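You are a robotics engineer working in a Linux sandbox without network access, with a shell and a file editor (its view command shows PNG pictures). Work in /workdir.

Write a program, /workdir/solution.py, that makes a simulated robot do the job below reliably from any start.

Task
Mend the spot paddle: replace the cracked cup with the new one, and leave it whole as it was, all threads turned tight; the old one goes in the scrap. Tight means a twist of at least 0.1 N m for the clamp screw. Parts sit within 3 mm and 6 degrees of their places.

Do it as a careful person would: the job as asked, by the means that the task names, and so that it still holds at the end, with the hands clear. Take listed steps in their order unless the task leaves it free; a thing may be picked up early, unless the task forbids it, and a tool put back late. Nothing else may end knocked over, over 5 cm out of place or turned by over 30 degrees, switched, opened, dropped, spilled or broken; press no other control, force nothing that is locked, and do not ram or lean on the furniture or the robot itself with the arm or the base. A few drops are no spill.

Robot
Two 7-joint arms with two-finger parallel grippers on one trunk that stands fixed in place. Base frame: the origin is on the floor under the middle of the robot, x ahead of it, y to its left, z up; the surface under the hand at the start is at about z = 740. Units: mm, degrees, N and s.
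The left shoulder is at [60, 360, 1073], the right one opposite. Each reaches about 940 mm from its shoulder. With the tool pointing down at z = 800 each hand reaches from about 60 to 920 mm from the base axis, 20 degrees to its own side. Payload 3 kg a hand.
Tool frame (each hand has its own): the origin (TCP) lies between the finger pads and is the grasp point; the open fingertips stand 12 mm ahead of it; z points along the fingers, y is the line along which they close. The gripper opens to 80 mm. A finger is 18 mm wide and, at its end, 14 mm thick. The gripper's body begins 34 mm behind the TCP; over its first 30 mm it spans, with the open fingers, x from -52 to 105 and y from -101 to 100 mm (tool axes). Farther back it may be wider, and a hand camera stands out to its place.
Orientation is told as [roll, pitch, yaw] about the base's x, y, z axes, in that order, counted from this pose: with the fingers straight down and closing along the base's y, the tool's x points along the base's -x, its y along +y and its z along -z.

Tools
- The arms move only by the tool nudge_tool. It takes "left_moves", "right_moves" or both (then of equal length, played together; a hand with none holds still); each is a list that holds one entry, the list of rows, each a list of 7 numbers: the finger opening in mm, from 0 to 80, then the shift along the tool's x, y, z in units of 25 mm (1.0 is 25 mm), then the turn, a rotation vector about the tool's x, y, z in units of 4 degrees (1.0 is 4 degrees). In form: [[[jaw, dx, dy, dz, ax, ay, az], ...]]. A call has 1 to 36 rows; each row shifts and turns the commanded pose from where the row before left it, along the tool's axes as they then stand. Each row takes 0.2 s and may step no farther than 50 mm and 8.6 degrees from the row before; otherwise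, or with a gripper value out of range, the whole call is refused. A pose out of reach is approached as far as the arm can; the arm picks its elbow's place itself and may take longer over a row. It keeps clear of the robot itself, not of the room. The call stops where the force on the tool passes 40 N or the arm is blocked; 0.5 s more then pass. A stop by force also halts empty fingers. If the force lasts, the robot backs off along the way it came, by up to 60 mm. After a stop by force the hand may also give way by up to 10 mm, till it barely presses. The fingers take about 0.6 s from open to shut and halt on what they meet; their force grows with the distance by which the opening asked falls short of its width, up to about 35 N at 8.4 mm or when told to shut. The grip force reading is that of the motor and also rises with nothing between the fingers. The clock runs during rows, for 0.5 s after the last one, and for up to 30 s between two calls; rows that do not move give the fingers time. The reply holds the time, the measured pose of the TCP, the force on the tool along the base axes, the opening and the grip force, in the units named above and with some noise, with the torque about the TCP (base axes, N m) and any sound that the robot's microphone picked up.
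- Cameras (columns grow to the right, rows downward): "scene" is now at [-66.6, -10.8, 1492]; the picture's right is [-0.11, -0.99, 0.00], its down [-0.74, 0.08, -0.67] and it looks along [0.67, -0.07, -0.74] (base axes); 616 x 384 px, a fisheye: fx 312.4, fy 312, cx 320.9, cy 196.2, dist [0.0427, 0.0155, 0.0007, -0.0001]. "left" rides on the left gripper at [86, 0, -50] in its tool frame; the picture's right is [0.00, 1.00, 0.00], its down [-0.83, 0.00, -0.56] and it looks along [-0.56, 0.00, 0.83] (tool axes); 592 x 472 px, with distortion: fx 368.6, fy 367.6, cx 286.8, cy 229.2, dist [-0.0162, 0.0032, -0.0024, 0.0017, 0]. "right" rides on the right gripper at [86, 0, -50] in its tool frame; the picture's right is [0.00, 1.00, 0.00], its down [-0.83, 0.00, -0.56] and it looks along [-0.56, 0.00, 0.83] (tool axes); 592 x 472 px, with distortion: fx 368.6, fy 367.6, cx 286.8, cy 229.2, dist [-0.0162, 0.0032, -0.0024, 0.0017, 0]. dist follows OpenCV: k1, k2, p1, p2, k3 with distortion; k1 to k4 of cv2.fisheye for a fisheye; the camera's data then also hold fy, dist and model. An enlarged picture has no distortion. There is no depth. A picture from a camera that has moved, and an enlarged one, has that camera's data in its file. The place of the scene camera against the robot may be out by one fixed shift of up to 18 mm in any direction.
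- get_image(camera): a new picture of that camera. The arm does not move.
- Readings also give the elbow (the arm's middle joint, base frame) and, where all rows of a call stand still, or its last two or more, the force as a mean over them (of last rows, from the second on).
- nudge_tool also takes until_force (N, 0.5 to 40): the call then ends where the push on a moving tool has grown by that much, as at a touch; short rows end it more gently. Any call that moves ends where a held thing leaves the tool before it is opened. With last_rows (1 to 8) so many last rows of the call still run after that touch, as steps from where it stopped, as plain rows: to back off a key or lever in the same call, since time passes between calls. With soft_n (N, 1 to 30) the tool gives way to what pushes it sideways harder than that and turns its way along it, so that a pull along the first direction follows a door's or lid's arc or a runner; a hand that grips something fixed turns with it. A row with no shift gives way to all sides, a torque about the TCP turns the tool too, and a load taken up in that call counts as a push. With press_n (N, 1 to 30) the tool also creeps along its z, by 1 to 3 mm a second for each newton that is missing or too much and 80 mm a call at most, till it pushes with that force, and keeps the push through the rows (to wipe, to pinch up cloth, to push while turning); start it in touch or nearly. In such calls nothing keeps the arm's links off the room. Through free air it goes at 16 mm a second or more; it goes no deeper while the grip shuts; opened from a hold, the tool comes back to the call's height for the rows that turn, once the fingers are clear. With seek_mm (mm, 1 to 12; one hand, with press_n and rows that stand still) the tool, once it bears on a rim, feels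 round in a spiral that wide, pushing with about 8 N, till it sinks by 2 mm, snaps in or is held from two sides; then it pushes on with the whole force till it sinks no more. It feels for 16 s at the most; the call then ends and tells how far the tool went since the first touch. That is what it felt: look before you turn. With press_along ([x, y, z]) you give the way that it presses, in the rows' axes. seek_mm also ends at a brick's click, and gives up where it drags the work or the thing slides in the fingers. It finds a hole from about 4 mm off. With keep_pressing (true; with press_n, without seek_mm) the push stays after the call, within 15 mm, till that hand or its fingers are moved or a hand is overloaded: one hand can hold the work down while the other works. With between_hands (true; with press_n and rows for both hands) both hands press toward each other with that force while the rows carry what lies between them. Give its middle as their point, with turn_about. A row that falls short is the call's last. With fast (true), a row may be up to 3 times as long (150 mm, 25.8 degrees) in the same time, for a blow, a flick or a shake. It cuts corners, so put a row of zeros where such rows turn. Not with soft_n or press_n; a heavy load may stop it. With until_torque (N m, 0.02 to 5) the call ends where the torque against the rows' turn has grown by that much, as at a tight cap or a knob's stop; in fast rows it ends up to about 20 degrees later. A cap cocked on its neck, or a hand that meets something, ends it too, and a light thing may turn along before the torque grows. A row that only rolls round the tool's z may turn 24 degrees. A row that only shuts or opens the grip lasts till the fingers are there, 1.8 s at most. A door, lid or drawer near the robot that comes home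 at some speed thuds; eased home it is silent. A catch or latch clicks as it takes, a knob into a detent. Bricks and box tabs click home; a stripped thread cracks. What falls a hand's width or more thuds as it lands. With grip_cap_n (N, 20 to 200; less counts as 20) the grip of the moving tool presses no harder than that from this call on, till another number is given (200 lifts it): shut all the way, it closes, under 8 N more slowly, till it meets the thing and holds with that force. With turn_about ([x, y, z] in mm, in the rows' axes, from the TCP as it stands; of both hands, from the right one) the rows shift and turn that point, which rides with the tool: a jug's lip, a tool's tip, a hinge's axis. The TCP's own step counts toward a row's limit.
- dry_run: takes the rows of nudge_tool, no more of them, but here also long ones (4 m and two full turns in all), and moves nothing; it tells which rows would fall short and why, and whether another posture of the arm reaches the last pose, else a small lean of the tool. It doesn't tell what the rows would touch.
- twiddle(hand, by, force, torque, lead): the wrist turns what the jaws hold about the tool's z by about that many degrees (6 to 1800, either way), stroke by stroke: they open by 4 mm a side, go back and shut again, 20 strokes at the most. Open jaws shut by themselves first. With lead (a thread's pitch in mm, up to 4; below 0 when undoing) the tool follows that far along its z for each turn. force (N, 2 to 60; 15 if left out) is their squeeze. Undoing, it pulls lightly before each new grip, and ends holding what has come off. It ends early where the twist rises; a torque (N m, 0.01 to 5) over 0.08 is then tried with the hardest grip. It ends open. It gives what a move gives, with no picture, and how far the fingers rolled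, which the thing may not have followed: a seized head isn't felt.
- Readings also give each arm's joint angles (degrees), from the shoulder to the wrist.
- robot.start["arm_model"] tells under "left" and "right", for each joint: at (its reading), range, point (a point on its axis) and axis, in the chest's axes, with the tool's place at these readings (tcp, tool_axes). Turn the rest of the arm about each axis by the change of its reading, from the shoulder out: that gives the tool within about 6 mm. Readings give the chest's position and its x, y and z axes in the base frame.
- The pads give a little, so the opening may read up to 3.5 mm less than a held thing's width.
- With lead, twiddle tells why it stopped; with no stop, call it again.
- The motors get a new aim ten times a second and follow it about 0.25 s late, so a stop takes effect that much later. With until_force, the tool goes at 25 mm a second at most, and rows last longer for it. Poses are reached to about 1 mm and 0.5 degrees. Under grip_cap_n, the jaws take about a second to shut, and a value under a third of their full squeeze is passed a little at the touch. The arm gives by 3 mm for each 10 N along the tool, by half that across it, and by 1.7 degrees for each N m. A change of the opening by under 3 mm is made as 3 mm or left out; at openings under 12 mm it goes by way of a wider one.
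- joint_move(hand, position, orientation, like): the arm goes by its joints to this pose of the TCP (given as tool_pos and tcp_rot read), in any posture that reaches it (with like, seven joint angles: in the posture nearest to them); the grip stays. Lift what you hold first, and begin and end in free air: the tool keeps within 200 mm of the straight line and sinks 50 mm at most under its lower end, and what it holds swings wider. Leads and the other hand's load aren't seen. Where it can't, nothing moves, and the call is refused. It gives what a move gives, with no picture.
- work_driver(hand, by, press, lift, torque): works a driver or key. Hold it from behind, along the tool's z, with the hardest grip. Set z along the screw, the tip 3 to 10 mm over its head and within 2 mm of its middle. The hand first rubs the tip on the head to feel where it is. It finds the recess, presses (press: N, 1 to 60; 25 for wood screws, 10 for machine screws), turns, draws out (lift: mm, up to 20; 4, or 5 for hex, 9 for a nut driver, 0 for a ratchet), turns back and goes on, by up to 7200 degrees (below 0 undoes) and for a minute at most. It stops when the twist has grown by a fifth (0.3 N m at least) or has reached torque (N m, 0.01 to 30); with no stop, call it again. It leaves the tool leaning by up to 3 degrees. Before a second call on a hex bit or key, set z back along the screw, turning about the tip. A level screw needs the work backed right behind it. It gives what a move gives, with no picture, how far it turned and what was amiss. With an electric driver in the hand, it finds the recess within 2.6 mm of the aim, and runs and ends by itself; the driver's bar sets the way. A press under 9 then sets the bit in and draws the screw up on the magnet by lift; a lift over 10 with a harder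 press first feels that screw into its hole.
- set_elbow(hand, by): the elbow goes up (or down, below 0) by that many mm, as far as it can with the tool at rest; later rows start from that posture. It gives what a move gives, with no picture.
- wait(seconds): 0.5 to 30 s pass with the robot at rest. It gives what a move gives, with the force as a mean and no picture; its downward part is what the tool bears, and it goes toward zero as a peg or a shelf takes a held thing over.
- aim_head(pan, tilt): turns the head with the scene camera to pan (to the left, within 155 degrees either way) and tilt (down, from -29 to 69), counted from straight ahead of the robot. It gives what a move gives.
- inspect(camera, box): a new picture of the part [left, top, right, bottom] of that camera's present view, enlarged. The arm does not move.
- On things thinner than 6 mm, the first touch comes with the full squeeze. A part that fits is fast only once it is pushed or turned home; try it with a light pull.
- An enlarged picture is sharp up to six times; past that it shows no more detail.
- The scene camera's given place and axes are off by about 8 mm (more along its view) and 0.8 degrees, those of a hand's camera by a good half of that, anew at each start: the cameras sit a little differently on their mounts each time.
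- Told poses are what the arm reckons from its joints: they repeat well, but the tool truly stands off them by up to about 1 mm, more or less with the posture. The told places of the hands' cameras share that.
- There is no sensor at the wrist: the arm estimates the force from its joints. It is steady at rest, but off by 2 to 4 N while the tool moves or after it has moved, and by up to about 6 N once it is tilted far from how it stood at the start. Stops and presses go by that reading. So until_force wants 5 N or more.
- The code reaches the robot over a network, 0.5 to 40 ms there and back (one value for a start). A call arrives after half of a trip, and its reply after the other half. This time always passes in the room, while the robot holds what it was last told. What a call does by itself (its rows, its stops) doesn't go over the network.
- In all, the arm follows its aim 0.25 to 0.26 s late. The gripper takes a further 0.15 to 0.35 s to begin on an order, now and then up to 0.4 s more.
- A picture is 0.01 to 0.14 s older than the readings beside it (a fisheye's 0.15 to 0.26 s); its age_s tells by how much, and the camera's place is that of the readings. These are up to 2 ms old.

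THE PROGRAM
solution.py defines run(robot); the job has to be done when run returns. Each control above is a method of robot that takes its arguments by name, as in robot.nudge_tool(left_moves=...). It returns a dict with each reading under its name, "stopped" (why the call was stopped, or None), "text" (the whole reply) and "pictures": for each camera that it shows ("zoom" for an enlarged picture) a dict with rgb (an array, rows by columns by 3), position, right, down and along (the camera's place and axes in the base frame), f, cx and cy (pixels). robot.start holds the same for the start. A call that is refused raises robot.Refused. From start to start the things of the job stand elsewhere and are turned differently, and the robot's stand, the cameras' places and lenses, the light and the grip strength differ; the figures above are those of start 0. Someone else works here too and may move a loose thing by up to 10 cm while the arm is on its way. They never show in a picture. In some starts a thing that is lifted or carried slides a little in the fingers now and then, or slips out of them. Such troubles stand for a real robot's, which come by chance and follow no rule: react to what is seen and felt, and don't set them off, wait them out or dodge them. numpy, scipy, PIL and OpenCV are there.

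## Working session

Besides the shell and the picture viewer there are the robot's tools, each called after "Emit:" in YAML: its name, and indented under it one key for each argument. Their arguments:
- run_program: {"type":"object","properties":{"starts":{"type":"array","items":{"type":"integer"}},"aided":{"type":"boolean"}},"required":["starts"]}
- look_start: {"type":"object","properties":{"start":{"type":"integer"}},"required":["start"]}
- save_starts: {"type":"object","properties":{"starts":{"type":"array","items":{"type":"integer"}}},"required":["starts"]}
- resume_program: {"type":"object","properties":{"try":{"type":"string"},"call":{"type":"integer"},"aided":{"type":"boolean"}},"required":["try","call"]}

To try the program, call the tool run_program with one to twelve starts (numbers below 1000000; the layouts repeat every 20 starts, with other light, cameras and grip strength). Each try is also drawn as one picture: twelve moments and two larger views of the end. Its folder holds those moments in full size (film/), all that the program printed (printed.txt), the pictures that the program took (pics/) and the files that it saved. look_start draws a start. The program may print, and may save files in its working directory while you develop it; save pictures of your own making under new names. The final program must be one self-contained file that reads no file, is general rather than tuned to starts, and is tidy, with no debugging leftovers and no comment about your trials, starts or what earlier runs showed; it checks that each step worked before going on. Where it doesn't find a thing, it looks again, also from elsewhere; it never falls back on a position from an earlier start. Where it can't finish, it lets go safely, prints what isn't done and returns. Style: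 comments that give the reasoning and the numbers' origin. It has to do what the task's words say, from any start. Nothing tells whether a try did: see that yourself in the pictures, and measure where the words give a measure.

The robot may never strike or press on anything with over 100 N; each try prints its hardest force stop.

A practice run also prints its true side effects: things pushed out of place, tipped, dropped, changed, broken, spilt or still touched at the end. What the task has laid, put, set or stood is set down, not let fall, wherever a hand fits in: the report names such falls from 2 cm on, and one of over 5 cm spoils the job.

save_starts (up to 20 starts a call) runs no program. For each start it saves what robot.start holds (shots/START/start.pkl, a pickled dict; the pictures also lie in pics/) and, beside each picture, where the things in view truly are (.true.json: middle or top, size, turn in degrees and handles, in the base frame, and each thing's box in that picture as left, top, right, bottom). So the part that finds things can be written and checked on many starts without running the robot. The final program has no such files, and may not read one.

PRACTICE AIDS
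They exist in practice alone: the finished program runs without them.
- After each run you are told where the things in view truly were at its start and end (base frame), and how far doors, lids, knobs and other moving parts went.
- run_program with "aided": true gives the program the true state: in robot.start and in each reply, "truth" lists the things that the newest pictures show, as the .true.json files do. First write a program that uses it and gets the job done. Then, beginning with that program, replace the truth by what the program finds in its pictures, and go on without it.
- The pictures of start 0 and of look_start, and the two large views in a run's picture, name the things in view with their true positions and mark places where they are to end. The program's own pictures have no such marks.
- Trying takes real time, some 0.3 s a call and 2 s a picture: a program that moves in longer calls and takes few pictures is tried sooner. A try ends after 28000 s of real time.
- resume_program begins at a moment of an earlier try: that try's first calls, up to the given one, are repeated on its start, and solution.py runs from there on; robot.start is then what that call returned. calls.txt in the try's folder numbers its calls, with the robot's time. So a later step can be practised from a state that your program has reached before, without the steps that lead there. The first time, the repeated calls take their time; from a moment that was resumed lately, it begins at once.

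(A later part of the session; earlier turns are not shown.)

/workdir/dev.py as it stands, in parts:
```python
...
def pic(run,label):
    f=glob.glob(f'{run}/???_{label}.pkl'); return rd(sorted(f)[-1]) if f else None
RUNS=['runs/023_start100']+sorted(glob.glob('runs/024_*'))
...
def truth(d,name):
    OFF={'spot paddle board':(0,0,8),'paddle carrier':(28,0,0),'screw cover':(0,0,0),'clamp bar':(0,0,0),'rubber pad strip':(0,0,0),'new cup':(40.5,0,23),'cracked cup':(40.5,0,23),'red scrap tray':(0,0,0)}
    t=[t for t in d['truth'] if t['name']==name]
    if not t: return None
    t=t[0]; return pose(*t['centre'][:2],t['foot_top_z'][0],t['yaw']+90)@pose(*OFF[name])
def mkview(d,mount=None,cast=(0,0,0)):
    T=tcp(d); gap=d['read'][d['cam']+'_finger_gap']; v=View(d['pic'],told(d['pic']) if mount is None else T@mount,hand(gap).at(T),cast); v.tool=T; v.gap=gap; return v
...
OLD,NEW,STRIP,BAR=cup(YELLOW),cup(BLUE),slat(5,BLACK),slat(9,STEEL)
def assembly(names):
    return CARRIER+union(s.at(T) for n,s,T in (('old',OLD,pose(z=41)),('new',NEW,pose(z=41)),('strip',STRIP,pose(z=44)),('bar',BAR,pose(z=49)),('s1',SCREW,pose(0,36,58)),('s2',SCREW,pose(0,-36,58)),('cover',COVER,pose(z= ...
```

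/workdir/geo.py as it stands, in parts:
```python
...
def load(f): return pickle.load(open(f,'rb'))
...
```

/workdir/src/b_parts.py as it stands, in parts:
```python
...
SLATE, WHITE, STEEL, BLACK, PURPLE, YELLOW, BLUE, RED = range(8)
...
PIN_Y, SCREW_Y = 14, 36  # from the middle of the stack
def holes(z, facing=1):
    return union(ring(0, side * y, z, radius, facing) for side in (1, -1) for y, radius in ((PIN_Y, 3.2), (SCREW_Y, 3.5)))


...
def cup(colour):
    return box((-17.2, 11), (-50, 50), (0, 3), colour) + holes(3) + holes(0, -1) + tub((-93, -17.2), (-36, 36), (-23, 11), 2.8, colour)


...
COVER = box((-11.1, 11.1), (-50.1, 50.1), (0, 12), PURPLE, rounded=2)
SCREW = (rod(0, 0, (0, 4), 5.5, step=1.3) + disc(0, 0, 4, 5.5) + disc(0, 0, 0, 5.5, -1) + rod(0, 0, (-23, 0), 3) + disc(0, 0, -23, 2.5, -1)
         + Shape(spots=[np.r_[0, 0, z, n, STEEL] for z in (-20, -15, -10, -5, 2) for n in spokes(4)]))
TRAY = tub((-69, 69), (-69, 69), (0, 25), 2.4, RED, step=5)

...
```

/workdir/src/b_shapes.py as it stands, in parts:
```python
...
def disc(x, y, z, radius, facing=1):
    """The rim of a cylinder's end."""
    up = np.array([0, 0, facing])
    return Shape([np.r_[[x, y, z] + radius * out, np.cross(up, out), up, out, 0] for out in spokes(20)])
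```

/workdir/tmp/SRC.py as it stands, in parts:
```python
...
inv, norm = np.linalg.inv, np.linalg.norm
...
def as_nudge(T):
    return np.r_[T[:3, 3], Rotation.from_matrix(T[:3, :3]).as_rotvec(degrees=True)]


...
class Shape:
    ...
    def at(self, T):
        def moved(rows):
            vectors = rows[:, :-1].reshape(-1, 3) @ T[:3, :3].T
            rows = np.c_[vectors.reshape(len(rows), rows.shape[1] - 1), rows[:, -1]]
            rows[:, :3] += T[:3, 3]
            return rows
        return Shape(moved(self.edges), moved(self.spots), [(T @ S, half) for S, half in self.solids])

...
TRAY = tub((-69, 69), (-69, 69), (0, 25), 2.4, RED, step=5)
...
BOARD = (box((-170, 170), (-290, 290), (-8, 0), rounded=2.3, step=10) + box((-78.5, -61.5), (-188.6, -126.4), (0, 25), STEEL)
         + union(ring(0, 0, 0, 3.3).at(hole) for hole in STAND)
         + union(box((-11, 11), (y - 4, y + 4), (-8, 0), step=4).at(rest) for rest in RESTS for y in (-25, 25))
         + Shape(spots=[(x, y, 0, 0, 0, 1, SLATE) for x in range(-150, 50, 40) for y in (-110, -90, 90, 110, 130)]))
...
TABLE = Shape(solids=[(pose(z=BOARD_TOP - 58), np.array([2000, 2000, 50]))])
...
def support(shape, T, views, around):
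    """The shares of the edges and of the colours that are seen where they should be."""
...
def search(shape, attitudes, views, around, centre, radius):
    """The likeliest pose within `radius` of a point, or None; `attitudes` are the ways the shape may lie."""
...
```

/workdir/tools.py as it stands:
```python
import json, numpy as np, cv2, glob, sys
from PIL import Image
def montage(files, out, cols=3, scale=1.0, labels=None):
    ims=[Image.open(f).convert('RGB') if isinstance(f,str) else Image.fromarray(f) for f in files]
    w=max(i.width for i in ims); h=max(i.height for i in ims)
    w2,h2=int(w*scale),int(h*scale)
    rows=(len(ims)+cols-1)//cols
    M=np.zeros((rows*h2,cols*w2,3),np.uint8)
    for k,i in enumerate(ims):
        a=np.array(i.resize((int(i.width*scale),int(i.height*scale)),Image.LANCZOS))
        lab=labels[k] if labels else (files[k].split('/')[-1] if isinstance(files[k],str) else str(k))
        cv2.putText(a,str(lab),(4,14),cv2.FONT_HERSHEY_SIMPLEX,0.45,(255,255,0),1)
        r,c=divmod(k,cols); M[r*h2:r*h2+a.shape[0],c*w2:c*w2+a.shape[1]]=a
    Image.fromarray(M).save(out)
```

```bash
cd /workdir; cat old/d_arm.py; cat src/x_aided.py; cat t5.py
```

```text
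# ---------------------------------------------------------------------- arms

class Arm:
    """One arm, moved to poses in the base frame."""

    def __init__(self, robot, name):
        self.robot, self.name = robot, name
        self.side = 1 if name == "left" else -1
        self.shoulder = np.array([60.0, 360.0 * self.side])
        self.reply = robot.start
        self.jaw = 80.0
        # Rows add to the pose last commanded, not to the one reached, so
        # that pose is kept account of here.
        self.aim, self.yaw, self.trusted = self.pose, heading(self.pose), 1
        self.mount = np.eye(4)  # the camera's true pose against its told one

    def reading(self, what):
        return self.reply[f"{self.name}_{what}"]

    @property
    def pose(self):
        T = np.eye(4)
        T[:3, :3] = Rotation.from_euler("xyz", self.reading("tcp_rot"), degrees=True).as_matrix()
        T[:3, 3] = self.reading("tool_pos")
        return T @ DOWN

    @property
    def gap(self):
        return self.reading("finger_gap")

    @property
    def lag(self):
        """How far the tool is held above its aim; it pushes with 3.3 N a mm."""
        return self.pose[2, 3] - self.aim[2, 3]

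    def send(self, steps, free=False, **options):
        """Plays (opening, step) pairs.  False if the arm was stopped."""
        for first in range(0, len(steps), 36):
            some = steps[first:first + 36]
            rows = [[float(jaw), *map(float, np.divide(v, [25, 25, 25, 4, 4, 4]))] for jaw, v in some]
            self.reply = self.robot.nudge_tool(**{self.name + "_moves": [rows]}, **options)
            for self.jaw, v in some:
                self.set_aim(self.aim @ nudge(v))
            if self.reply["stopped"]:
                self.set_aim(self.pose)
                self.trusted = 1
                return False
        if free:
            # In free air the reading is the aim plus some 0.5 mm and 0.3
            # degrees of joint friction.  Angles are averaged for longer,
            # since their error grows into a shift on every long move.
            self.trusted = min(self.trusted + 1, 12)
            error = as_nudge(inv(self.aim) @ self.pose)
            if norm(error[:3]) > 6 or norm(error[3:]) > 3:
                self.set_aim(self.pose)
                self.trusted = 1
                return False
            self.set_aim(self.aim @ nudge(np.r_[error[:3] / 2, error[3:] / self.trusted]))
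        return True

    def set_aim(self, T):
        self.aim = T
        self.yaw += wrap(heading(T) - self.yaw)

    def wrist_yaw(self, T):
        """The pose's yaw, unwound to lie within the last joint's range."""
        out = T[:2, 3] - self.shoulder
        # That range is -209 to 119 degrees: its middle lies 45 degrees inward.
        middle = np.degrees(np.arctan2(out[1], out[0])) - 45 * self.side
        return middle + wrap(heading(T) - middle)

    def line(self, A, yaw_a, B, yaw_b, stride):
        """The steps of a straight move, at most `stride` mm and 8 degrees each."""
        lean_a, lean_b = (pose(yaw=-yaw) @ T for yaw, T in ((yaw_a, A), (yaw_b, B)))
        lean = np.r_[0, 0, 0, as_nudge(inv(lean_a) @ lean_b)[3:]]
        count = int(max(norm(B[:3, 3] - A[:3, 3]) / stride, (abs(yaw_b - yaw_a) + norm(lean)) / 8)) + 1
        way = []
        for t in np.linspace(0, 1, count + 1):
            T = pose(yaw=yaw_a + t * (yaw_b - yaw_a)) @ lean_a @ nudge(t * lean)
            T[:3, 3] = (1 - t) * A[:3, 3] + t * B[:3, 3]
            way.append(T)
        return [(self.jaw, as_nudge(inv(a) @ b)) for a, b in zip(way, way[1:])]

    def move(self, goal, stride=10, rest=0, free=True, **options):
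        """Goes straight to a pose nearby; `rest` more rows let the arm settle."""
        yaw = self.yaw + wrap(heading(goal) - self.yaw)
        steps = self.line(self.aim, self.yaw, goal, yaw, stride)
        return self.send(steps + [(self.jaw, np.zeros(6))] * rest, free, **options)

    def travel(self, goal, height, stride=35):
        """Goes up to that height, across, and down to the pose."""
        height = max(height, min(self.aim[2, 3], goal[2, 3]))
        start, end = (raised(T, max(0, height - T[2, 3])) for T in (self.aim, goal))
        yaw = self.wrist_yaw(goal)
        steps = self.line(self.aim, self.yaw, start, self.yaw, 20)
        steps += self.line(start, self.yaw, end, yaw, stride)
        steps += self.line(end, yaw, goal, yaw, 20)
        return self.send(steps + [(self.jaw, np.zeros(6))] * 2, free=True)

    def grip(self, jaw):
        return self.send([(jaw, np.zeros(6))])


# ---- development only: the procedure with true places, to gather pictures
import pickle, io
from PIL import Image
class Log:
    def __init__(s, robot):
        s.r=robot; s.start=robot.start; s.Refused=robot.Refused; s.n=0; s.truth={}; s.label=''; s.last=robot.start; s.npic=0; s.T=[]
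    def __getattr__(s,name):
        def call(**kw):
            r=getattr(s.r,name)(**kw); s.n+=1
            if 'left_tool_pos' in r: s.last=r
            s.T=r.get('truth',s.T)
            if r.get('pictures') and name in('get_image','inspect'):
                k=list(r['pictures'])[0]; p=dict(r['pictures'][k]); b=io.BytesIO(); Image.fromarray(np.asarray(p['rgb'])).save(b,'png',compress_level=1); p['rgb']=b.getvalue()
                s.npic+=1
                pickle.dump(dict(pic=p,cam=kw['camera'],zoom=name=='inspect',truth=s.T,read={k:v for k,v in s.last.items() if k.startswith(('left_','right_'))},own={k:v for k,v in r.items() if k.startswith(('left_','right_'))}),open(f'{s.npic:03d}_{s.label}.pkl','wb'))
            elif name!='get_image':
                h='right' if 'right_moves' in kw or kw.get('hand')=='right' else 'left'
                ex={k:v for k,v in r.items() if not k.startswith(('left','right','chest','head','text','truth','pictures','time','stopped'))}
                print(f"  {s.n} {r['time']} {h[0]} {r[h+'_tool_pos']} {r[h+'_tcp_rot']} F{r[h+'_wrist_force']} gap {r[h+'_finger_gap']} {r[h+'_grasp_force']} el{r[h+'_elbow'][2]:.0f} j7 {r[h+'_joint angles'][6]}",(r['stopped'] or '')[:90],ex or '')
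            return r
        return call
def run(robot):
    R=Log(robot); L=Arm(R,'left'); Q=Arm(R,'right')
    def shot(cam,label,box=None):
        R.label=label
        R.get_image(camera=cam) if box is None else R.inspect(camera=cam,box=box)
    def tr(name,near=None):
        c=[t for t in R.T if t['name']==name]
        if not c: return None
        t=c[0] if near is None else min(c,key=lambda t:norm(np.array(t['centre'][:2])-near[:2,3]))
        return t
    OFF={'spot paddle board':(0,0,-8),'paddle carrier':(28,0,-31.5),'screw cover':(0,0,-6),'clamp bar':(0,0,-4.5),'rubber pad strip':(0,0,-2.5),'new cup':(40.5,0,6),'cracked cup':(40.5,0,6),'red scrap tray':(0,0,-12.5)}
    W={}
    def upd(*names):
        for n in names:
            t=tr(n)
            if t is None: print('   not seen',n); continue
            T=pose(*t['centre'],t['yaw']+90)@pose(*OFF[n]); T[2,3]=t['foot_top_z'][0]+{'spot paddle board':8,'new cup':23,'cracked cup':23}.get(n,0)
            if n in W and (apart(T,W[n])[0]>4 or apart(T,W[n])[1]>4): print('   MOVED',n,as_nudge(W[n]).round(1),as_nudge(T).round(1))
            W[n]=T; print('   T',n,t['centre'],t['yaw'],t['tilt'])
    def park(a):
        a.travel(pose(450,430*a.side,1020)@DOWN,900)
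    def look_pose(p,d,yaw):
        T=pose(yaw=yaw)@DOWN; T[:3,3]=p-T[:3,:3]@(np.array([86,0,-50.])+d*np.array([-.562,0,.827])); return T
    park(L); park(Q); R.aim_head(pan=-2,tilt=53); R.wait(seconds=.5); shot('scene','scene'); upd(*[n for n in OFF if n!='rubber pad strip' and n!='clamp bar'])
    shot('scene','scenez',[170,95,470,300])
    if 'paddle carrier' not in W: W['paddle carrier']=W['screw cover']@pose(z=-59)
    if 'spot paddle board' not in W: W['spot paddle board']=W['paddle carrier']@pose(30)
    B=W['spot paddle board']; CAR='paddle carrier'; H=875
    for a in(Q,L):
        c=W[CAR][:3,3]+[-15,0,40]
        a.travel(look_pose(B[:3,3]+[-30,0,0],450,0),H); shot(a.name,'calA_'+a.name); shot(a.name,'calF_'+a.name,[40,320,240,472]); shot(a.name,'calG_'+a.name,[350,320,550,472])
        for k,yaw in(('B',0),('C',-90*a.side),('D',-170*a.side)):
            a.travel(look_pose(c,200,yaw),H); shot(a.name,'cal'+k+'_'+a.name)
        if a is Q: park(a)
    G={'screw cover':(pose(0,0,14,-90)@DOWN,36,22),'clamp bar':(pose(0,0,16.5,-90)@DOWN,34,22),'rubber pad strip':(pose(0,-46,12.9,-90)@DOWN,32,22),'new cup':(pose(-55,0,6,180)@DOWN,80,72)}
    G['cracked cup']=G['new cup']
    SEAT={'screw cover':59,'clamp bar':49,'rubber pad strip':44,'new cup':41}
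    def pick(a,n,tag):
        g,op,w=G[n]
        for k in range(4):
            a.jaw=op
            if n=='new cup' and k==0: a.travel(look_pose((W[n]@pose(-40))[:3,3],200,heading(W[n]@g)),H); shot(a.name,tag+'far'); upd(n)
            a.travel(raised(W[n]@g,45),H); old=W[n]; shot(a.name,tag+'hover'); upd(n,CAR)
            if apart(old,W[n])[0]>5: continue
            a.move(raised(W[n]@g,10)); ok=a.move(W[n]@g,3,until_force=12)
            if not ok: a.move(raised(a.aim,45)); continue
            a.grip(0)
            if abs(a.gap-w)>3: print('   MISS'); a.grip(op); a.move(raised(a.aim,45)); continue
            shot(a.name,tag+'grip'); upd(n)
            if n=='screw cover':
                for i in range(5*(tag=='cover')): a.move(raised(a.aim,2.5),2.5,free=False); t=tr(CAR); print('   lag',round(a.lag,1),t and t['foot_top_z'])
            a.move(raised(a.aim,30),6); return
        raise Trouble(n)
    def held(a,n):
        t=tr(n); print('   held',n,t and (t['centre'],t['yaw'],t['tilt']),'expected',(a.pose@inv(G[n][0])@inv(pose(*OFF[n])))[:3,3].round(1),a.gap)
        if a.gap<5: raise Trouble('dropped '+n)
        if t:
            e=t['centre']-(a.pose@inv(G[n][0])@inv(pose(*OFF[n])))[:3,3]
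            if norm(e)>2 or t['tilt']>1: print('   SLID',n,e.round(1),t['tilt'])
    def lay(a,n,T,tag):
        g,op,w=G[n]
        a.travel(raised(T@g,40),H,25); shot(a.name,tag+'over'); held(a,n)
        a.move(raised(T@g,6)); a.move(raised(T@g,-1.5),2,free=False,until_force=12); print('   lag',round(a.lag,1)); a.grip(op); a.move(raised(a.aim,45)); W[n]=T; shot(a.name,tag+'laid'); upd(n)
    def put(a,n,tag):
        g,op,w=G[n]; seat=lambda:W[CAR]@pose(z=SEAT[n])@g
        top=63-SEAT[n]
        a.travel(raised(seat(),top+25),H,25); shot(a.name,tag+'high'); held(a,n); upd(CAR)
        a.move(raised(seat(),top+4),rest=2); shot(a.name,tag+'low'); held(a,n)
        ok=a.move(raised(seat(),-2),2,free=False,until_force=15); print('   seat',round(a.pose[2,3]-seat()[2,3],1),'lag',round(a.lag,1))
        if n=='screw cover':
            for i in range(3): a.move(raised(a.aim,-2),2,free=False); print('   seat',round(a.pose[2,3]-seat()[2,3],1),'lag',round(a.lag,1),tr(n) and tr(n)['foot_top_z'])
            a.move(raised(a.aim,a.lag),2,free=False)
        a.grip(op); a.move(raised(a.aim,45),rest=2); W[n]=W[CAR]@pose(z=SEAT[n]); shot(a.name,tag+'on'); upd(n,CAR)
        if norm(W[n][:3,3]-(W[CAR]@pose(z=SEAT[n]))[:3,3])>3: raise Trouble('not seated '+n)
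    def screw_at(y):
        S=W[CAR]@pose(0,y,58); t=tr('clamp screw',S)
        if t and norm(np.array(t['centre'][:2])-S[:2,3])<3: S[:2,3]=(S[:2,3]+t['centre'][:2])/2
        return S
    def tell(S,txt): t=tr('clamp screw',S); print('   screw',txt,t and (t['centre'],t['yaw'],t['tilt'],t['foot_top_z']),'car',tr(CAR) and tr(CAR)['yaw'])
    def strokes(a,sign,n):
        lead=sign*20/360; st=[(0,[0,0,lead,0,0,20*sign])]*4+[(18,np.zeros(6))]+[(18,[0,0,-lead,0,0,-20*sign])]*4+[(0,np.zeros(6))]
        ok=a.send(st*n); e=apart(a.pose,a.aim)[0]
        if not ok or e>2.5 or not 8<a.gap<11.5: raise Trouble('strokes')
    def touch(a,T):
        a.move(raised(T,4)); a.move(raised(T,-2.5),2,free=False); z=a.pose[2,3]; print('   touch',round(z-T[2,3],2),'lag',round(a.lag,1)); return z
    def hole(i): return B@pose(-70,-157.5+22.5*i,25)
    ZB=[230,200,390,330]
    def unscrew(y,i):
        a=Q; a.jaw=18; tag=f'un{i}'
        a.travel(raised(screw_at(y)@pose(0,0,12,90)@DOWN,40),H); shot('right',tag+'hover'); upd(CAR); S=screw_at(y); tell(S,'found')
        T=S@pose(0,0,12,50)@DOWN; z=touch(a,T); T[2,3]=z+0.9; a.move(raised(T,2),2,free=False); a.move(T,2); a.grip(0)
        for k in range(7): strokes(a,-1,3); tell(S,k)
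        a.grip(18); a.move(raised(T@pose(yaw=-40),4)); a.grip(0); a.move(raised(a.aim,3),1.5,free=False); print('   lag',round(a.lag,1))
        if a.lag<-1.5: raise Trouble('still engaged')
        a.move(raised(a.aim,35),5)
        g=pose(0,0,12.9,90)@DOWN
        a.travel(raised(hole(i)@g,23+20),H,25); shot('right',tag+'over'); shot('right',tag+'overz',[190,230,390,440]); tell(a.pose,'held')
        a.move(raised(hole(i)@g,26)); a.move(raised(hole(i)@g,-0.3),2,free=False,until_force=8); print('   in',round(a.pose[2,3]-(hole(i)@g)[2,3],1))
        if a.pose[2,3]-(hole(i)@g)[2,3]>3: raise Trouble('stand')
        a.grip(18); a.move(raised(a.aim,40),rest=2); shot('right',tag+'laid'); tell(hole(i),'parked')
    def screw_in(y,i):
        a=Q; a.jaw=18; tag=f'in{i}'; g=pose(0,0,12.9,90)@DOWN
        a.travel(raised(hole(i)@g,40),H); shot('right',tag+'hover'); a.move(raised(hole(i)@g,6)); a.move(hole(i)@g,2); a.grip(0); a.move(raised(a.aim,35),5)
        g=pose(0,0,12.9,130)@DOWN; S=W[CAR]@pose(0,y,58)
        a.travel(raised(S@g,23+20),H,25); shot('right',tag+'over'); shot('right',tag+'overz',[190,230,390,440]); upd(CAR); tell(a.pose,'held'); S=W[CAR]@pose(0,y,58)
        a.move(raised(S@g,26)); a.move(raised(S@g,2.5),2,free=False,until_force=10); print('   in',round(a.pose[2,3]-(S@g)[2,3],1)); tell(S,'in')
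        if a.pose[2,3]-(S@g)[2,3]>6: raise Trouble('hole')
        strokes(a,1,1); tell(S,'first'); a.grip(18)
        T=S@pose(0,0,12,130)@DOWN; z=touch(a,T); T[2,3]=z+0.9; a.move(raised(T,2),2,free=False); a.move(T,2); a.grip(0)
        for k in range(8): strokes(a,1,3); tell(S,k)
        a.grip(18); a.move(raised(T,10)); a.grip(0); print('   head',round(touch(a,raised(T,3.1))-z,2)); a.move(raised(T,40),rest=2); shot('right',tag+'on')
    try:
        far=B@pose(-7,189,8); cup=W['new cup']@pose(-40)
        pick(L,'screw cover','cover'); lay(L,'screw cover',far if norm(cup[:2,3]-far[:2,3])>125 else B@pose(-110,117,0,90),'cover'); park(L)
        unscrew(36,1); unscrew(-36,-1); park(Q)
        W['clamp bar']=W[CAR]@pose(z=49); W['rubber pad strip']=W[CAR]@pose(z=44)
        pick(L,'clamp bar','bar'); lay(L,'clamp bar',B@pose(-65,189,8),'bar')
        pick(L,'rubber pad strip','strip'); lay(L,'rubber pad strip',B@pose(-123,189,8),'strip'); park(L); R.wait(seconds=.5); shot('scene','midz',[170,95,470,300])
        pick(Q,'cracked cup','old'); lay(Q,'cracked cup',W['red scrap tray']@pose(40.5,0,27),'old'); park(Q)
        pick(L,'new cup','new'); put(L,'new cup','new')
        pick(L,'rubber pad strip','strip2'); put(L,'rubber pad strip','strip2')
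        pick(L,'clamp bar','bar2'); put(L,'clamp bar','bar2'); park(L)
        screw_in(36,1); screw_in(-36,-1); park(Q)
        pick(L,'screw cover','cover2'); put(L,'screw cover','cover2'); park(L)
        print('DONE')
    except Trouble as e:
        print('TROUBLE',e)
        for a in(L,Q): shot(a.name,'trouble'); a.move(raised(a.aim,60),rest=2); shot(a.name,'trouble2'); park(a)
    shot('scene','endz',[170,95,470,300]); print([(t['name'],t['centre'],t['yaw'],t['tilt']) for t in R.T if 'centre' in t])
from dev import *
A=assembly('old strip bar cover'); out={}
for run in RUNS:
  for h in('right','left'):
    t0=time.time(); ds=[pic(run,f'cal{k}_{h}') for k in 'ABCD']; M=inv(tcp(ds[0]))@told(ds[0]['pic']); vs=[mkview(d,M) for d in ds]
    C0=truth(ds[1],'screw cover')@pose(z=-59)
    floor=Shape(solids=[(pose(z=BOARD_TOP-50),np.array([2000,2000,50]))])
    C=search(OLD.at(pose(z=41))+COVER.at(pose(z=59)),np.eye(4)[None],vs[:1],floor,np.array([500,0]),400); t1=time.time(); e0=as_nudge(inv(C0)@C)
    C=pose(*C[:2,3],BOARD_TOP,heading(C))
    Ts=[refine(A,C,[v],[8,8,5,.7,.7,1],Shape()) for v in vs]
    P=A.points[::40]
    def f(p): return np.r_[np.concatenate([(v.pixels(P,v.pose@inv(v.pose@nudge(p[:6]))@C@pose(*p[6:]))-v.pixels(P,T)).ravel() for v,T in zip(vs,Ts)])/5,p/[5,5,5,.6,.6,.6,20,20,.5,5]]
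    p=least_squares(f,np.zeros(10),loss='soft_l1').x; M=M@nudge(p[:6]); C=C@pose(*p[6:])
    for v in vs: v.pose=v.tool@M
    def wh(v,T,k): return lambda p: v.pose@inv(v.pose@nudge(p[:6]))@T@pose(*p[k:k+4])
    p=adjust([(v,A,wh(v,C,6)) for v in vs]+[(v,BOARD,wh(v,C@pose(30),10)) for v in vs],[4,4,4,.5,.5,.5,3,3,.3,1,3,3,.3,1],Shape(),(5,4,3,2,1.5)); M=M@nudge(p[:6]); B=C@pose(30)@pose(*p[10:]); C=C@pose(*p[6:10])
    for v in vs: v.pose=v.tool@M
    cast=np.median(np.concatenate([v.tints_at(v.pixels(s[s[:,6]==SLATE,:3],B)) for v in vs for s in [v.shown(BOARD,B,A.at(C)).spots]]),0)-COLOURS[SLATE,:3]
    out[run,h]=M,C,B,cast
    print(run[-3:],h[0],e0,M[:3,3].round(1),as_nudge(inv(C0)@C)[[0,1,2,5]],np.array(support(A,C,vs,Shape())),cast,round(t1-t0,1),round(time.time()-t1,1))
pickle.dump(out,open('tmp/cal.pkl','wb'))
```

View /workdir/start0/pics/000_scene.png

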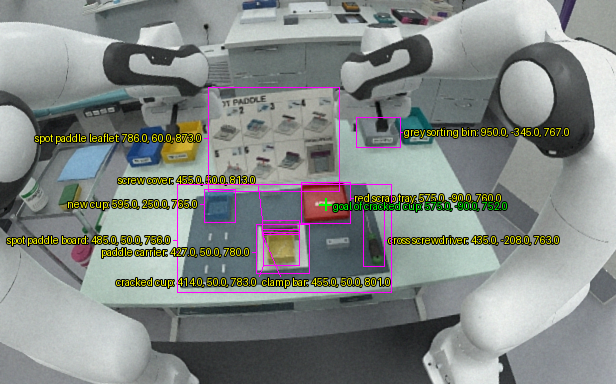

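```bash
cd /workdir; cat t6.py; cat show.py; ls runs/023_start100 | head -120 | tr '\n' ' '; ls runs; du -sh runs; df -h . | tail -1
```

```text
from dev import *
cal=pickle.load(open('tmp/cal.pkl','rb')); R={}; ims=[]
G=dict(cover=pose(0,0,14,-90)@DOWN,bar=pose(0,0,16.5,-90)@DOWN,strip=pose(0,-46,12.9,-90)@DOWN,old=pose(-55,0,6,180)@DOWN,new=pose(-55,0,6,180)@DOWN,screw=pose(0,0,12.9,90)@DOWN)
SH=dict(cover=COVER,bar=BAR,strip=STRIP,old=OLD,new=NEW,screw=SCREW)
ST={'coverhover':'old strip bar cover','un1hover':'old strip bar s1 s2','un-1hover':'old strip bar s2','barhover':'old strip bar','striphover':'old strip','oldhover':'old','newon':'new','strip2on':'new strip','bar2on':'new strip bar','in1on':'new strip bar s1','cover2on':'new strip bar cover'}
HELD={'coverover':('cover',None),'barover':('bar',None),'stripover':('strip',None),'oldover':('old',None),'un1over':('screw',None),'un1overz':('screw',None),'newhigh':('new',''),'newlow':('new',''),'strip2high':('strip','new'),'strip2low':('strip','new'),'bar2high':('bar','new strip'),'bar2low':('bar','new strip'),'in1over':('screw','new strip bar'),'cover2high':('cover','new strip bar s1 s2'),'cover2low':('cover','new strip bar s1 s2')}
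def rec(k,*x): R.setdefault(k,[]).append(np.concatenate(x))
for run in RUNS:
    for lab in list(ST)+list(HELD):
        d=pic(run,lab)
        if d is None: continue
        M,C,B,cast=cal[run,d['cam']]; v=mkview(d,M,cast); items=[]
        if lab in ST:
            A=assembly(ST[lab]); T=refine(A,C,[v],[2,2,.5,.2,.2,1],Shape()); rec(lab,as_nudge(inv(C)@T),support(A,T,[v],Shape())); items=[(A,T)]
        else:
            n,st=HELD[lab]
            if v.gap<5: continue
            T0=v.tool@inv(G[n]); T=refine(SH[n],T0,[v],[2,2,2,2,2,2],Shape()); rec(lab,as_nudge(inv(T0)@T),support(SH[n],T,[v],Shape())); items=[(SH[n],T)]
            if st is not None:
                A=assembly(st); v.hiding+=SH[n].at(T); T=refine(A,C,[v],[2,2,.5,.2,.2,1],Shape()); rec(lab+' car',as_nudge(inv(C)@T),support(A,T,[v],Shape())); items+=[(A,T)]; v.hiding=hand(v.gap).at(v.tool); 
        if run[-3:]=='106' and lab in('un1hover','oldhover','newon','un1overz','newhigh','strip2low','bar2low','cover2low'): ims.append(draw(v,items))
for k,v in R.items(): v=np.array(v); print(k.ljust(14),len(v),np.median(v[:,:6],0),'sd',v[:,:6].std(0),'sup',v[:,6:].min(0),np.median(v[:,6:],0))
montage(ims,'tmp/m.png',4,.8)
import sys,glob,pickle,io,numpy as np
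from PIL import Image
from tools import montage
def rd(f):
    d=pickle.load(open(f,'rb')); d['pic']['rgb']=np.array(Image.open(io.BytesIO(d['pic']['rgb']))); return d
if __name__=='__main__':
    out=sys.argv[1]; cols=int(sys.argv[2]); sc=float(sys.argv[3]); fs=sys.argv[4:]
    montage([rd(f)['pic']['rgb'] for f in fs],out,cols,sc,[f.replace('runs/','') for f in fs])
001_scene.pkl 002_scenez.pkl 003_calA_right.pkl 004_calF_right.pkl 005_calG_right.pkl 006_calB_right.pkl 007_calC_right.pkl 008_calD_right.pkl 009_calA_left.pkl 010_calF_left.pkl 011_calG_left.pkl 012_calB_left.pkl 013_calC_left.pkl 014_calD_left.pkl 015_coverhover.pkl 016_covergrip.pkl 017_coverover.pkl 018_coverlaid.pkl 019_un1hover.pkl 020_un1over.pkl 021_un1overz.pkl 022_un1laid.pkl 023_un-1hover.pkl 024_un-1over.pkl 025_un-1overz.pkl 026_un-1laid.pkl 027_barhover.pkl 028_bargrip.pkl 029_barover.pkl 030_barlaid.pkl 031_striphover.pkl 032_stripgrip.pkl 033_stripover.pkl 034_striplaid.pkl 035_oldhover.pkl 036_oldgrip.pkl 037_oldover.pkl 038_oldlaid.pkl 039_newfar.pkl 040_newhover.pkl 041_newgrip.pkl 042_newhigh.pkl 043_newlow.pkl 044_newon.pkl 045_strip2hover.pkl 046_strip2grip.pkl 047_strip2high.pkl 048_strip2low.pkl 049_strip2on.pkl 050_bar2hover.pkl 051_bar2grip.pkl 052_bar2high.pkl 053_bar2low.pkl 054_bar2on.pkl 055_in1hover.pkl 056_in1over.pkl 057_in1overz.pkl 058_in1on.pkl 059_in-1hover.pkl 060_in-1over.pkl 061_in-1overz.pkl 062_in-1on.pkl 063_cover2hover.pkl 064_cover2hover.pkl 065_cover2grip.pkl 066_cover2high.pkl 067_cover2low.pkl 068_cover2on.pkl 069_endz.pkl calls.txt film film.png pics printed.txt solution.py 002_start0
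003_start0
004_start0
005_start0
006_start1
006_start10
006_start2
006_start3
006_start4
006_start5
006_start6
006_start7
006_start8
006_start9
007_start0
008_start0
009_start0
010_start0
011_start0
012_start0
013_start0
014_start0
015_start0
016_start0
017_start0
018_start0
019_start0
020_start0
021_start0
022_start100
023_start100
024_start101
024_start102
024_start103
024_start104
024_start105
024_start106
024_start107
024_start108
024_start109
024_start110
024_start111
024_start112
025_start100
026_start100
1.1G	runs
/dev/vda        252G  2.6G   79G   4% /
```

```bash
cd /workdir; python - <<'E'
s=open('src/b_parts.py').read()
s=s.replace("((PIN_Y, 3.2), (SCREW_Y, 3.5))","((PIN_Y, 3.0), (SCREW_Y, 3.5))")
s=s.replace("return box((-17.2, 11), (-50, 50), (0, 3), colour) + holes(3) + holes(0, -1) + tub((-93, -17.2), (-36, 36), (-23, 11), 2.8, colour)",
"return box((-17, 11), (-50, 50), (0, 3), colour) + holes(3) + holes(0, -1) + tub((-93, -17), (-36, 36), (-22.7, 11), 3, colour)")
s=s.replace("""SCREW = (rod(0, 0, (0, 4), 5.5, step=1.3) + disc(0, 0, 4, 5.5) + disc(0, 0, 0, 5.5, -1) + rod(0, 0, (-23, 0), 3) + disc(0, 0, -23, 2.5, -1)
""","""SCREW = (rod(0, 0, (0, 2.5), 5.5, step=1.2) + disc(0, 0, 4, 4.35) + disc(0, 0, 2.5, 5.5) + disc(0, 0, 0, 5.5, -1)
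         + rod(0, 0, (-21.8, 0), 3) + disc(0, 0, -21.8, 3, -1) + disc(0, 0, -22.8, 2.2, -1)
""")
s=s.replace("TRAY = tub((-69, 69), (-69, 69), (0, 25), 2.4, RED, step=5)","TRAY = tub((-69.6, 69.6), (-69.6, 69.6), (0, 24.7), 2.3, RED, step=5)")
open('src/b_parts.py','w').write(s)
E
python show.py tmp/m.png 4 0.75 runs/024_start106/*_{calA_right,calB_right,coverhover,un1hover,un1over,newfar,newhigh,strip2low,in1overz,cover2low,cover2on,oldlaid}.pkl
```

```text
(no output)
```

View /workdir/tmp/m.png

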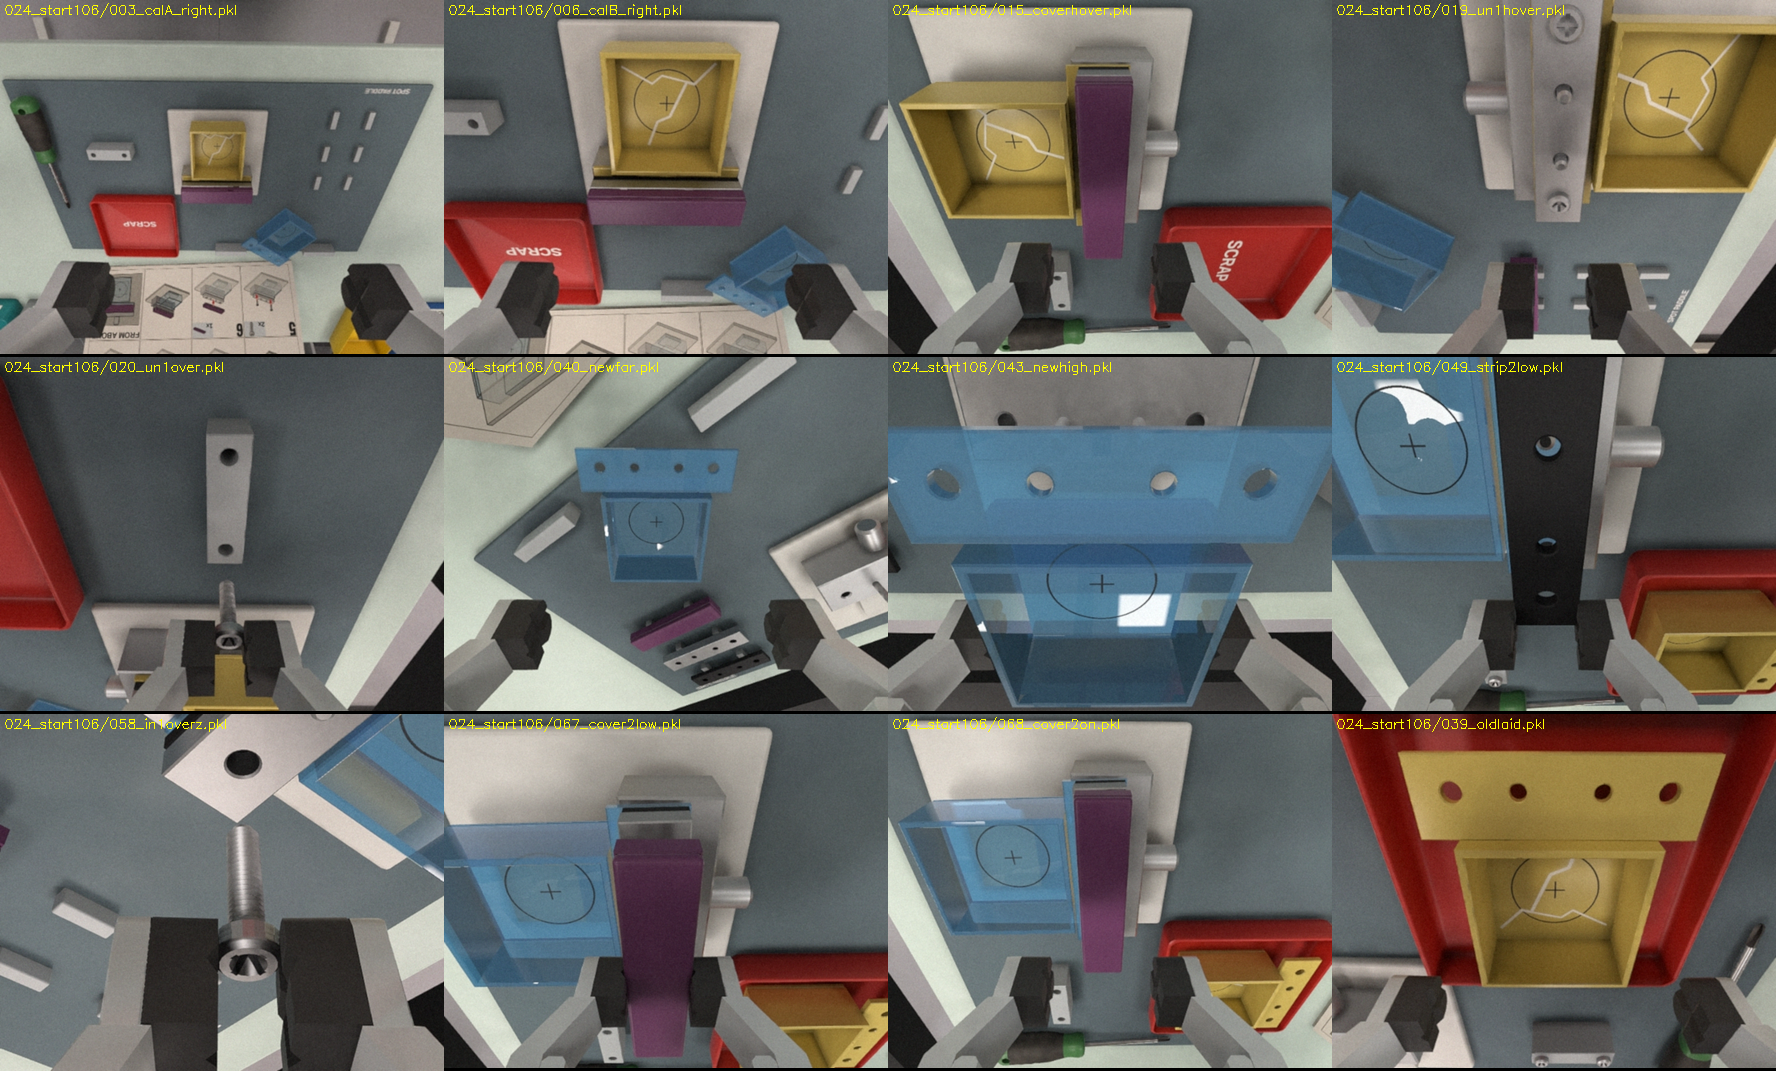

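```bash
cd /workdir; cat > t9.py <<'E'
from dev import *
cal=pickle.load(open('tmp/cal.pkl','rb'))
for run in RUNS:
    ds=[pic(run,f'cal{k}_left') for k in 'ABCD']; M,C,B,cast=cal[run,'left']; vs=[mkview(d,M,cast) for d in ds]
    around=assembly('old strip bar cover').at(C)+BOARD.at(B)+TABLE
    out=[run[-3:]]
    for name,sh in('new cup',NEW),('red scrap tray',TRAY):
        T0=next(t for t in (truth(d,name) for d in ds) if t is not None); t0=time.time()
        T=search(sh,np.eye(4)[None],vs[:1],around,B[:3,3],400)
        e=as_nudge(inv(T0)@T); 
        if 'tray' in name: e[5]=(e[5]+45)%90-45
        out+=[e.round(1),np.round(support(sh,T,vs[:1],around),2),round(time.time()-t0,1)]
    print(*out)
E
python t9.py; ls runs/024*/*trouble*
```

```text
100 [ 0.8 -0.1 -0.8 -0.4 -0.1  0.1] [0.73 0.99] 0.6 [  1.   -2.  -25.2   0.9   0.5  -0.9] [0.77 0.86] 0.8
101 [ 0.8 -0.8 -1.3 -0.1  0.1 -0.2] [0.84 1.  ] 0.6 [  1.8   0.4 -26.7  -0.1  -0.1   0.3] [0. 1.] 0.7
102 [ 0.7 -1.4  0.3  0.3  0.3 -0.4] [0.73 1.  ] 0.6 [-0.9 -2.2 -1.   0.1 -0.4 -0.8] [0.78 0.58] 0.8
103 [ 2.2  1.7 -2.7  0.5  0.3  0.1] [0.86 0.99] 0.6 [ 1.6  0.2 -0.3 -0.4  0.2 -0.1] [0.76 0.51] 0.8
104 [ 4.1 12.5  3.8 -1.  -0.2  8.9] [0.44 0.93] 0.6 [-1.8 -0.   1.4 -0.6  0.5 -0.5] [0.62 0.55] 0.8
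105 [-1.9  3.7 -3.4 -0.   0.8 -0.6] [0.78 1.  ] 0.6 [ -1.3  -0.  -24.6   0.9   0.4  -0.1] [0.66 0.87] 0.8
106 [ 0.8  1.3 -1.3 -0.  -0.7 -0.8] [0.76 1.  ] 0.6 [  2.5   1.8 -27.1  -0.2   0.3  -0.3] [0. 1.] 0.8
107 [-2.7 -0.9 -3.4  0.1  0.8 -0.2] [0.89 0.91] 0.6 [  0.3   0.4 -25.6   1.8   0.6  -0. ] [0.66 0.69] 0.8
108 [ 2.1  2.1 -1.9  0.2 -0.  -0.1] [0.79 1.  ] 0.7 [ 20.2   0.5 -26.1   0.6  -0.1   0.5] [0.63 0.59] 0.8
109 [ 0.8  0.6 -1.1 -0.3 -0.4 -0.8] [0.85 1.  ] 0.6 [ 2.8 -0.4 -0.7 -0.4  0.1 -0.1] [0.78 0.54] 0.8
110 [-4.2  4.8 -5.9 -0.1  0.7 -0.1] [0.74 0.94] 0.6 [ 16.9  -0.2 -25.1   0.2   1.5   1.2] [0.65 0.83] 0.8
111 [-0.2 -0.3 -0.1 -0.   0.3 -0.1] [0.76 0.99] 0.6 [ 19.8  -0.2 -26.5   1.3  -0.1  -0.1] [0.65 0.68] 0.8
112 [-0.3  3.1 -3.1  0.2  0.3  0.7] [0.87 1.  ] 0.6 [  0.2   1.6 -23.6   1.    1.5  -0.4] [0.77 0.77] 0.8
runs/024_start101/046_trouble.pkl
runs/024_start101/047_trouble2.pkl
runs/024_start101/048_trouble.pkl
runs/024_start101/049_trouble2.pkl
runs/024_start103/063_trouble.pkl
runs/024_start103/064_trouble2.pkl
runs/024_start103/065_trouble.pkl
runs/024_start103/066_trouble2.pkl
runs/024_start104/063_trouble.pkl
runs/024_start104/064_trouble2.pkl
runs/024_start104/065_trouble.pkl
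runs/024_start104/066_trouble2.pkl
runs/024_start105/069_trouble.pkl
runs/024_start105/070_trouble2.pkl
runs/024_start105/071_trouble.pkl
runs/024_start105/072_trouble2.pkl
runs/024_start107/030_trouble.pkl
runs/024_start107/031_trouble2.pkl
runs/024_start107/032_trouble.pkl
runs/024_start107/033_trouble2.pkl
runs/024_start109/044_trouble.pkl
runs/024_start109/045_trouble2.pkl
runs/024_start109/046_trouble.pkl
runs/024_start109/047_trouble2.pkl
runs/024_start110/039_trouble.pkl
runs/024_start110/040_trouble2.pkl
runs/024_start110/041_trouble.pkl
runs/024_start110/042_trouble2.pkl
runs/024_start111/063_trouble.pkl
runs/024_start111/064_trouble2.pkl
runs/024_start111/065_trouble.pkl
runs/024_start111/066_trouble2.pkl
runs/024_start112/063_trouble.pkl
runs/024_start112/064_trouble2.pkl
runs/024_start112/065_trouble.pkl
runs/024_start112/066_trouble2.pkl
```

```bash
cd /workdir; python t6.py; grep -h -o "{'heard[^}]*}" runs/024*/printed.txt | sort | uniq -c; grep -h -oE "j7 [-0-9.]+ [a-z].{0,80}" runs/024*/printed.txt | sed -E 's/j7 [-0-9.]+ //; s/[0-9.]+/N/g' | sort | uniq -c | sort -rn | head
cat > tmp/q.py <<'E'
import sys; sys.path.insert(0,'/workdir')
from dev import *
import json
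for run in RUNS:
    n=int(run[-3:])-100; d=pic(run,'scene')
    f=glob.glob(f'shots/{n}/**/*scene*.true.json',recursive=True)[0]; t0=json.load(open(f)); t0=t0 if isinstance(t0,list) else list(t0.values())[0]
    t0={t['name']:t for t in t0}; last={}
    for f in sorted(glob.glob(run+'/0[01]?_*.pkl'))[:15]:
        for t in pickle.load(open(f,'rb'))['truth']: last[t['name']]=t
    s=pickle.load(open(f'shots/{n}/start.pkl','rb'))
    print(n,s['chest position'],[(k,np.subtract(t['centre'],t0[k]['centre']).round(0),t['yaw'],t0[k]['yaw']) for k,t in last.items() if k in t0 and 'centre' in t and 'centre' in t0[k] and norm(np.subtract(t['centre'],t0[k]['centre']))>3 and 'screw'!=k[-5:]])
E
python tmp/q.py
```

```text
coverhover     13 [-0.04  0.09 -0.09  0.03 -0.06 -0.  ] sd [0.16 0.15 0.18 0.04 0.05 0.05] sup [0.83 0.73] [0.86 0.82]
un1hover       13 [ 0.17  0.3  -0.07  0.08 -0.05  0.02] sd [0.32 0.25 0.27 0.1  0.04 0.08] sup [0.76 0.68] [0.84 0.72]
un-1hover      13 [ 0.2   0.3   0.1  -0.03 -0.01  0.14] sd [0.42 0.64 0.17 0.16 0.09 0.2 ] sup [0.83 0.76] [0.87 0.82]
barhover       13 [-0.31 -0.56 -0.41 -0.02  0.15 -0.38] sd [0.34 0.7  0.31 0.15 0.14 0.42] sup [0.71 0.76] [0.78 0.84]
striphover     12 [-0.08 -0.14 -0.22 -0.14  0.03 -0.4 ] sd [0.38 0.59 0.33 0.23 0.14 0.42] sup [0.7  0.72] [0.76 0.87]
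oldhover       12 [ 0.26 -0.1  -0.12 -0.08  0.08 -0.33] sd [0.4  0.62 0.38 0.15 0.16 0.32] sup [0.68 0.92] [0.73 0.96]
newon          9 [-0.05 -0.78 -0.19  0.08  0.17 -0.12] sd [0.57 0.76 0.28 0.17 0.11 0.55] sup [0.4  0.68] [0.73 0.89]
strip2on       8 [-0.15 -0.42 -0.47 -0.05  0.06 -0.13] sd [0.51 0.71 0.32 0.19 0.19 0.35] sup [0.69 0.71] [0.73 0.87]
bar2on         8 [-0.13 -0.26 -0.    0.02  0.1  -0.06] sd [0.61 0.83 0.41 0.16 0.18 0.24] sup [0.72 0.62] [0.74 0.74]
in1on          8 [-0.33 -0.07 -0.3  -0.02 -0.03  0.16] sd [0.63 0.94 0.56 0.16 0.09 0.59] sup [0.68 0.77] [0.79 0.88]
cover2on       4 [-0.42 -0.77  0.15 -0.16 -0.01  0.06] sd [0.51 0.66 0.25 0.17 0.11 0.33] sup [0.69 0.72] [0.74 0.75]
coverover      13 [ 0.17  0.12 -0.25 -0.12 -0.16 -0.04] sd [0.17 0.95 0.39 0.49 1.19 0.27] sup [0.83 0.96] [0.89 1.  ]
barover        12 [ 0.06 -0.39 -0.33 -0.33 -0.13 -0.01] sd [0.16 0.56 0.52 0.4  0.79 0.29] sup [0.71 0.83] [0.8  0.85]
stripover      12 [-0.01  0.04 -0.77 -0.2  -0.39  0.01] sd [0.62 0.22 0.65 0.71 1.38 0.71] sup [0.85 0.79] [0.93 1.  ]
oldover        10 [-0.1  -0.09 -0.48  0.07 -0.05  0.07] sd [0.53 0.49 0.53 0.11 0.17 0.41] sup [0.77 0.69] [0.84 0.72]
un1over        13 [ 0.    1.28 -0.16 -0.16  0.08  0.22] sd [0.12 0.73 0.78 0.61 0.29 1.23] sup [0.79 0.33] [0.86 0.33]
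un1overz       13 [-0.03  0.08  0.11  0.07  0.16 -0.19] sd [0.12 1.36 0.66 0.41 0.33 1.01] sup [0.69 0.33] [0.78 0.33]
newhigh        9 [-0.31 -0.06 -0.09 -0.1  -0.05 -0.08] sd [1.06 0.77 2.07 0.48 1.22 1.2 ] sup [0.31 0.87] [0.84 0.93]
newhigh car    9 [-0.23 -0.45 -0.87 -0.24  0.18 -0.04] sd [0.46 0.82 0.53 0.24 0.21 0.56] sup [0.47 0.84] [0.72 0.97]
newlow         9 [-0.25 -0.08 -0.06  0.08 -0.09 -0.1 ] sd [0.89 0.8  2.47 0.68 1.41 0.67] sup [0.25 0.82] [0.83 0.89]
newlow car     9 [-0.23  0.14 -1.32  0.09  0.28 -0.09] sd [0.77 0.84 0.57 0.19 0.14 0.24] sup [0.47 0.88] [0.74 1.  ]
strip2high     8 [ 0.26  0.29  0.13  0.1  -0.82 -0.09] sd [0.53 0.44 0.35 0.32 1.49 0.56] sup [0.82 0.53] [0.91 0.83]
strip2high car 8 [-0.36 -0.7   0.07 -0.03 -0.14  0.  ] sd [0.68 0.98 0.66 0.18 0.22 0.36] sup [0.65 0.66] [0.76 0.79]
strip2low      8 [ 0.19  0.3   0.13  0.11 -0.24 -0.09] sd [0.56 0.41 0.3  0.3  1.92 0.56] sup [0.85 0.53] [0.91 0.86]
strip2low car  8 [-0.19 -0.8  -0.6  -0.02  0.02  0.01] sd [0.56 0.9  0.57 0.28 0.33 0.42] sup [0.49 0.65] [0.77 0.82]
bar2high       8 [ 0.17 -0.78 -0.54 -0.61  0.04 -0.18] sd [0.3  0.42 0.43 0.19 1.06 0.25] sup [0.66 0.83] [0.83 0.85]
bar2high car   8 [-0.15 -0.26  0.11 -0.08 -0.01 -0.25] sd [0.42 0.73 0.34 0.17 0.17 0.36] sup [0.7  0.63] [0.75 0.73]
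bar2low        8 [ 0.31 -0.68 -0.44 -0.55 -0.43 -0.09] sd [0.31 0.73 0.3  0.25 0.92 0.28] sup [0.73 0.78] [0.79 0.85]
bar2low car    8 [-0.09 -0.13  0.05 -0.01 -0.12 -0.24] sd [0.5  1.01 0.24 0.23 0.18 0.26] sup [0.69 0.69] [0.72 0.77]
in1over        8 [ 0.02  1.   -0.33 -0.39  0.06  0.24] sd [0.11 1.03 0.59 0.72 0.25 1.69] sup [0.67 0.33] [0.76 0.33]
in1over car    8 [ 0.09 -0.41 -0.35  0.19  0.01 -0.07] sd [0.43 0.94 0.31 0.15 0.16 0.27] sup [0.74 0.76] [0.83 0.89]
cover2high     4 [ 0.15  0.46 -1.31  0.17  0.24 -0.28] sd [0.46 1.82 1.29 0.34 2.64 0.26] sup [0.82 0.93] [0.85 0.98]
cover2high car 4 [-0.39 -0.93 -0.08 -0.06 -0.14  0.15] sd [0.51 0.69 0.39 0.12 0.16 0.35] sup [0.62 0.69] [0.7  0.77]
cover2low      4 [ 0.05  0.64 -1.39 -0.35  0.41 -0.22] sd [0.21 0.82 1.15 0.38 1.67 0.34] sup [0.78 0.96] [0.87 0.98]
cover2low car  4 [-0.43 -0.88 -0.16 -0.31  0.17  0.07] sd [0.35 1.   0.31 0.19 0.25 0.52] sup [0.59 0.79] [0.73 0.81]
     12 {'heard': 'pop'}
      1 {'heard': 'snap'}
     19 stopped in row N (right hand): the force on the tool changed by as much as was a
      6 stopped in row N (right hand): the force on the tool passed its limit at N N (t
      5 stopped in row N (right hand): the held thing left the tool; the commanded pose i
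      5 stopped in row N (left hand): the force on the tool changed by as much as was ask
      2 stopped in row N (right hand): the force on the tool passed its limit at N N (th
      2 stopped in row N (left hand): the held thing left the tool; the commanded pose is
      1 stopped in row N (left hand): the force on the tool passed its limit at N N (the
      1 stopped in row N (left hand): the force on the tool changed by as much as was asTraceback (most recent call last):
  File "/workdir/tmp/q.py", line 7, in <module>
    t0={t['name']:t for t in t0}; last={}
                             ^^
TypeError: 'float' object is not iterable
```

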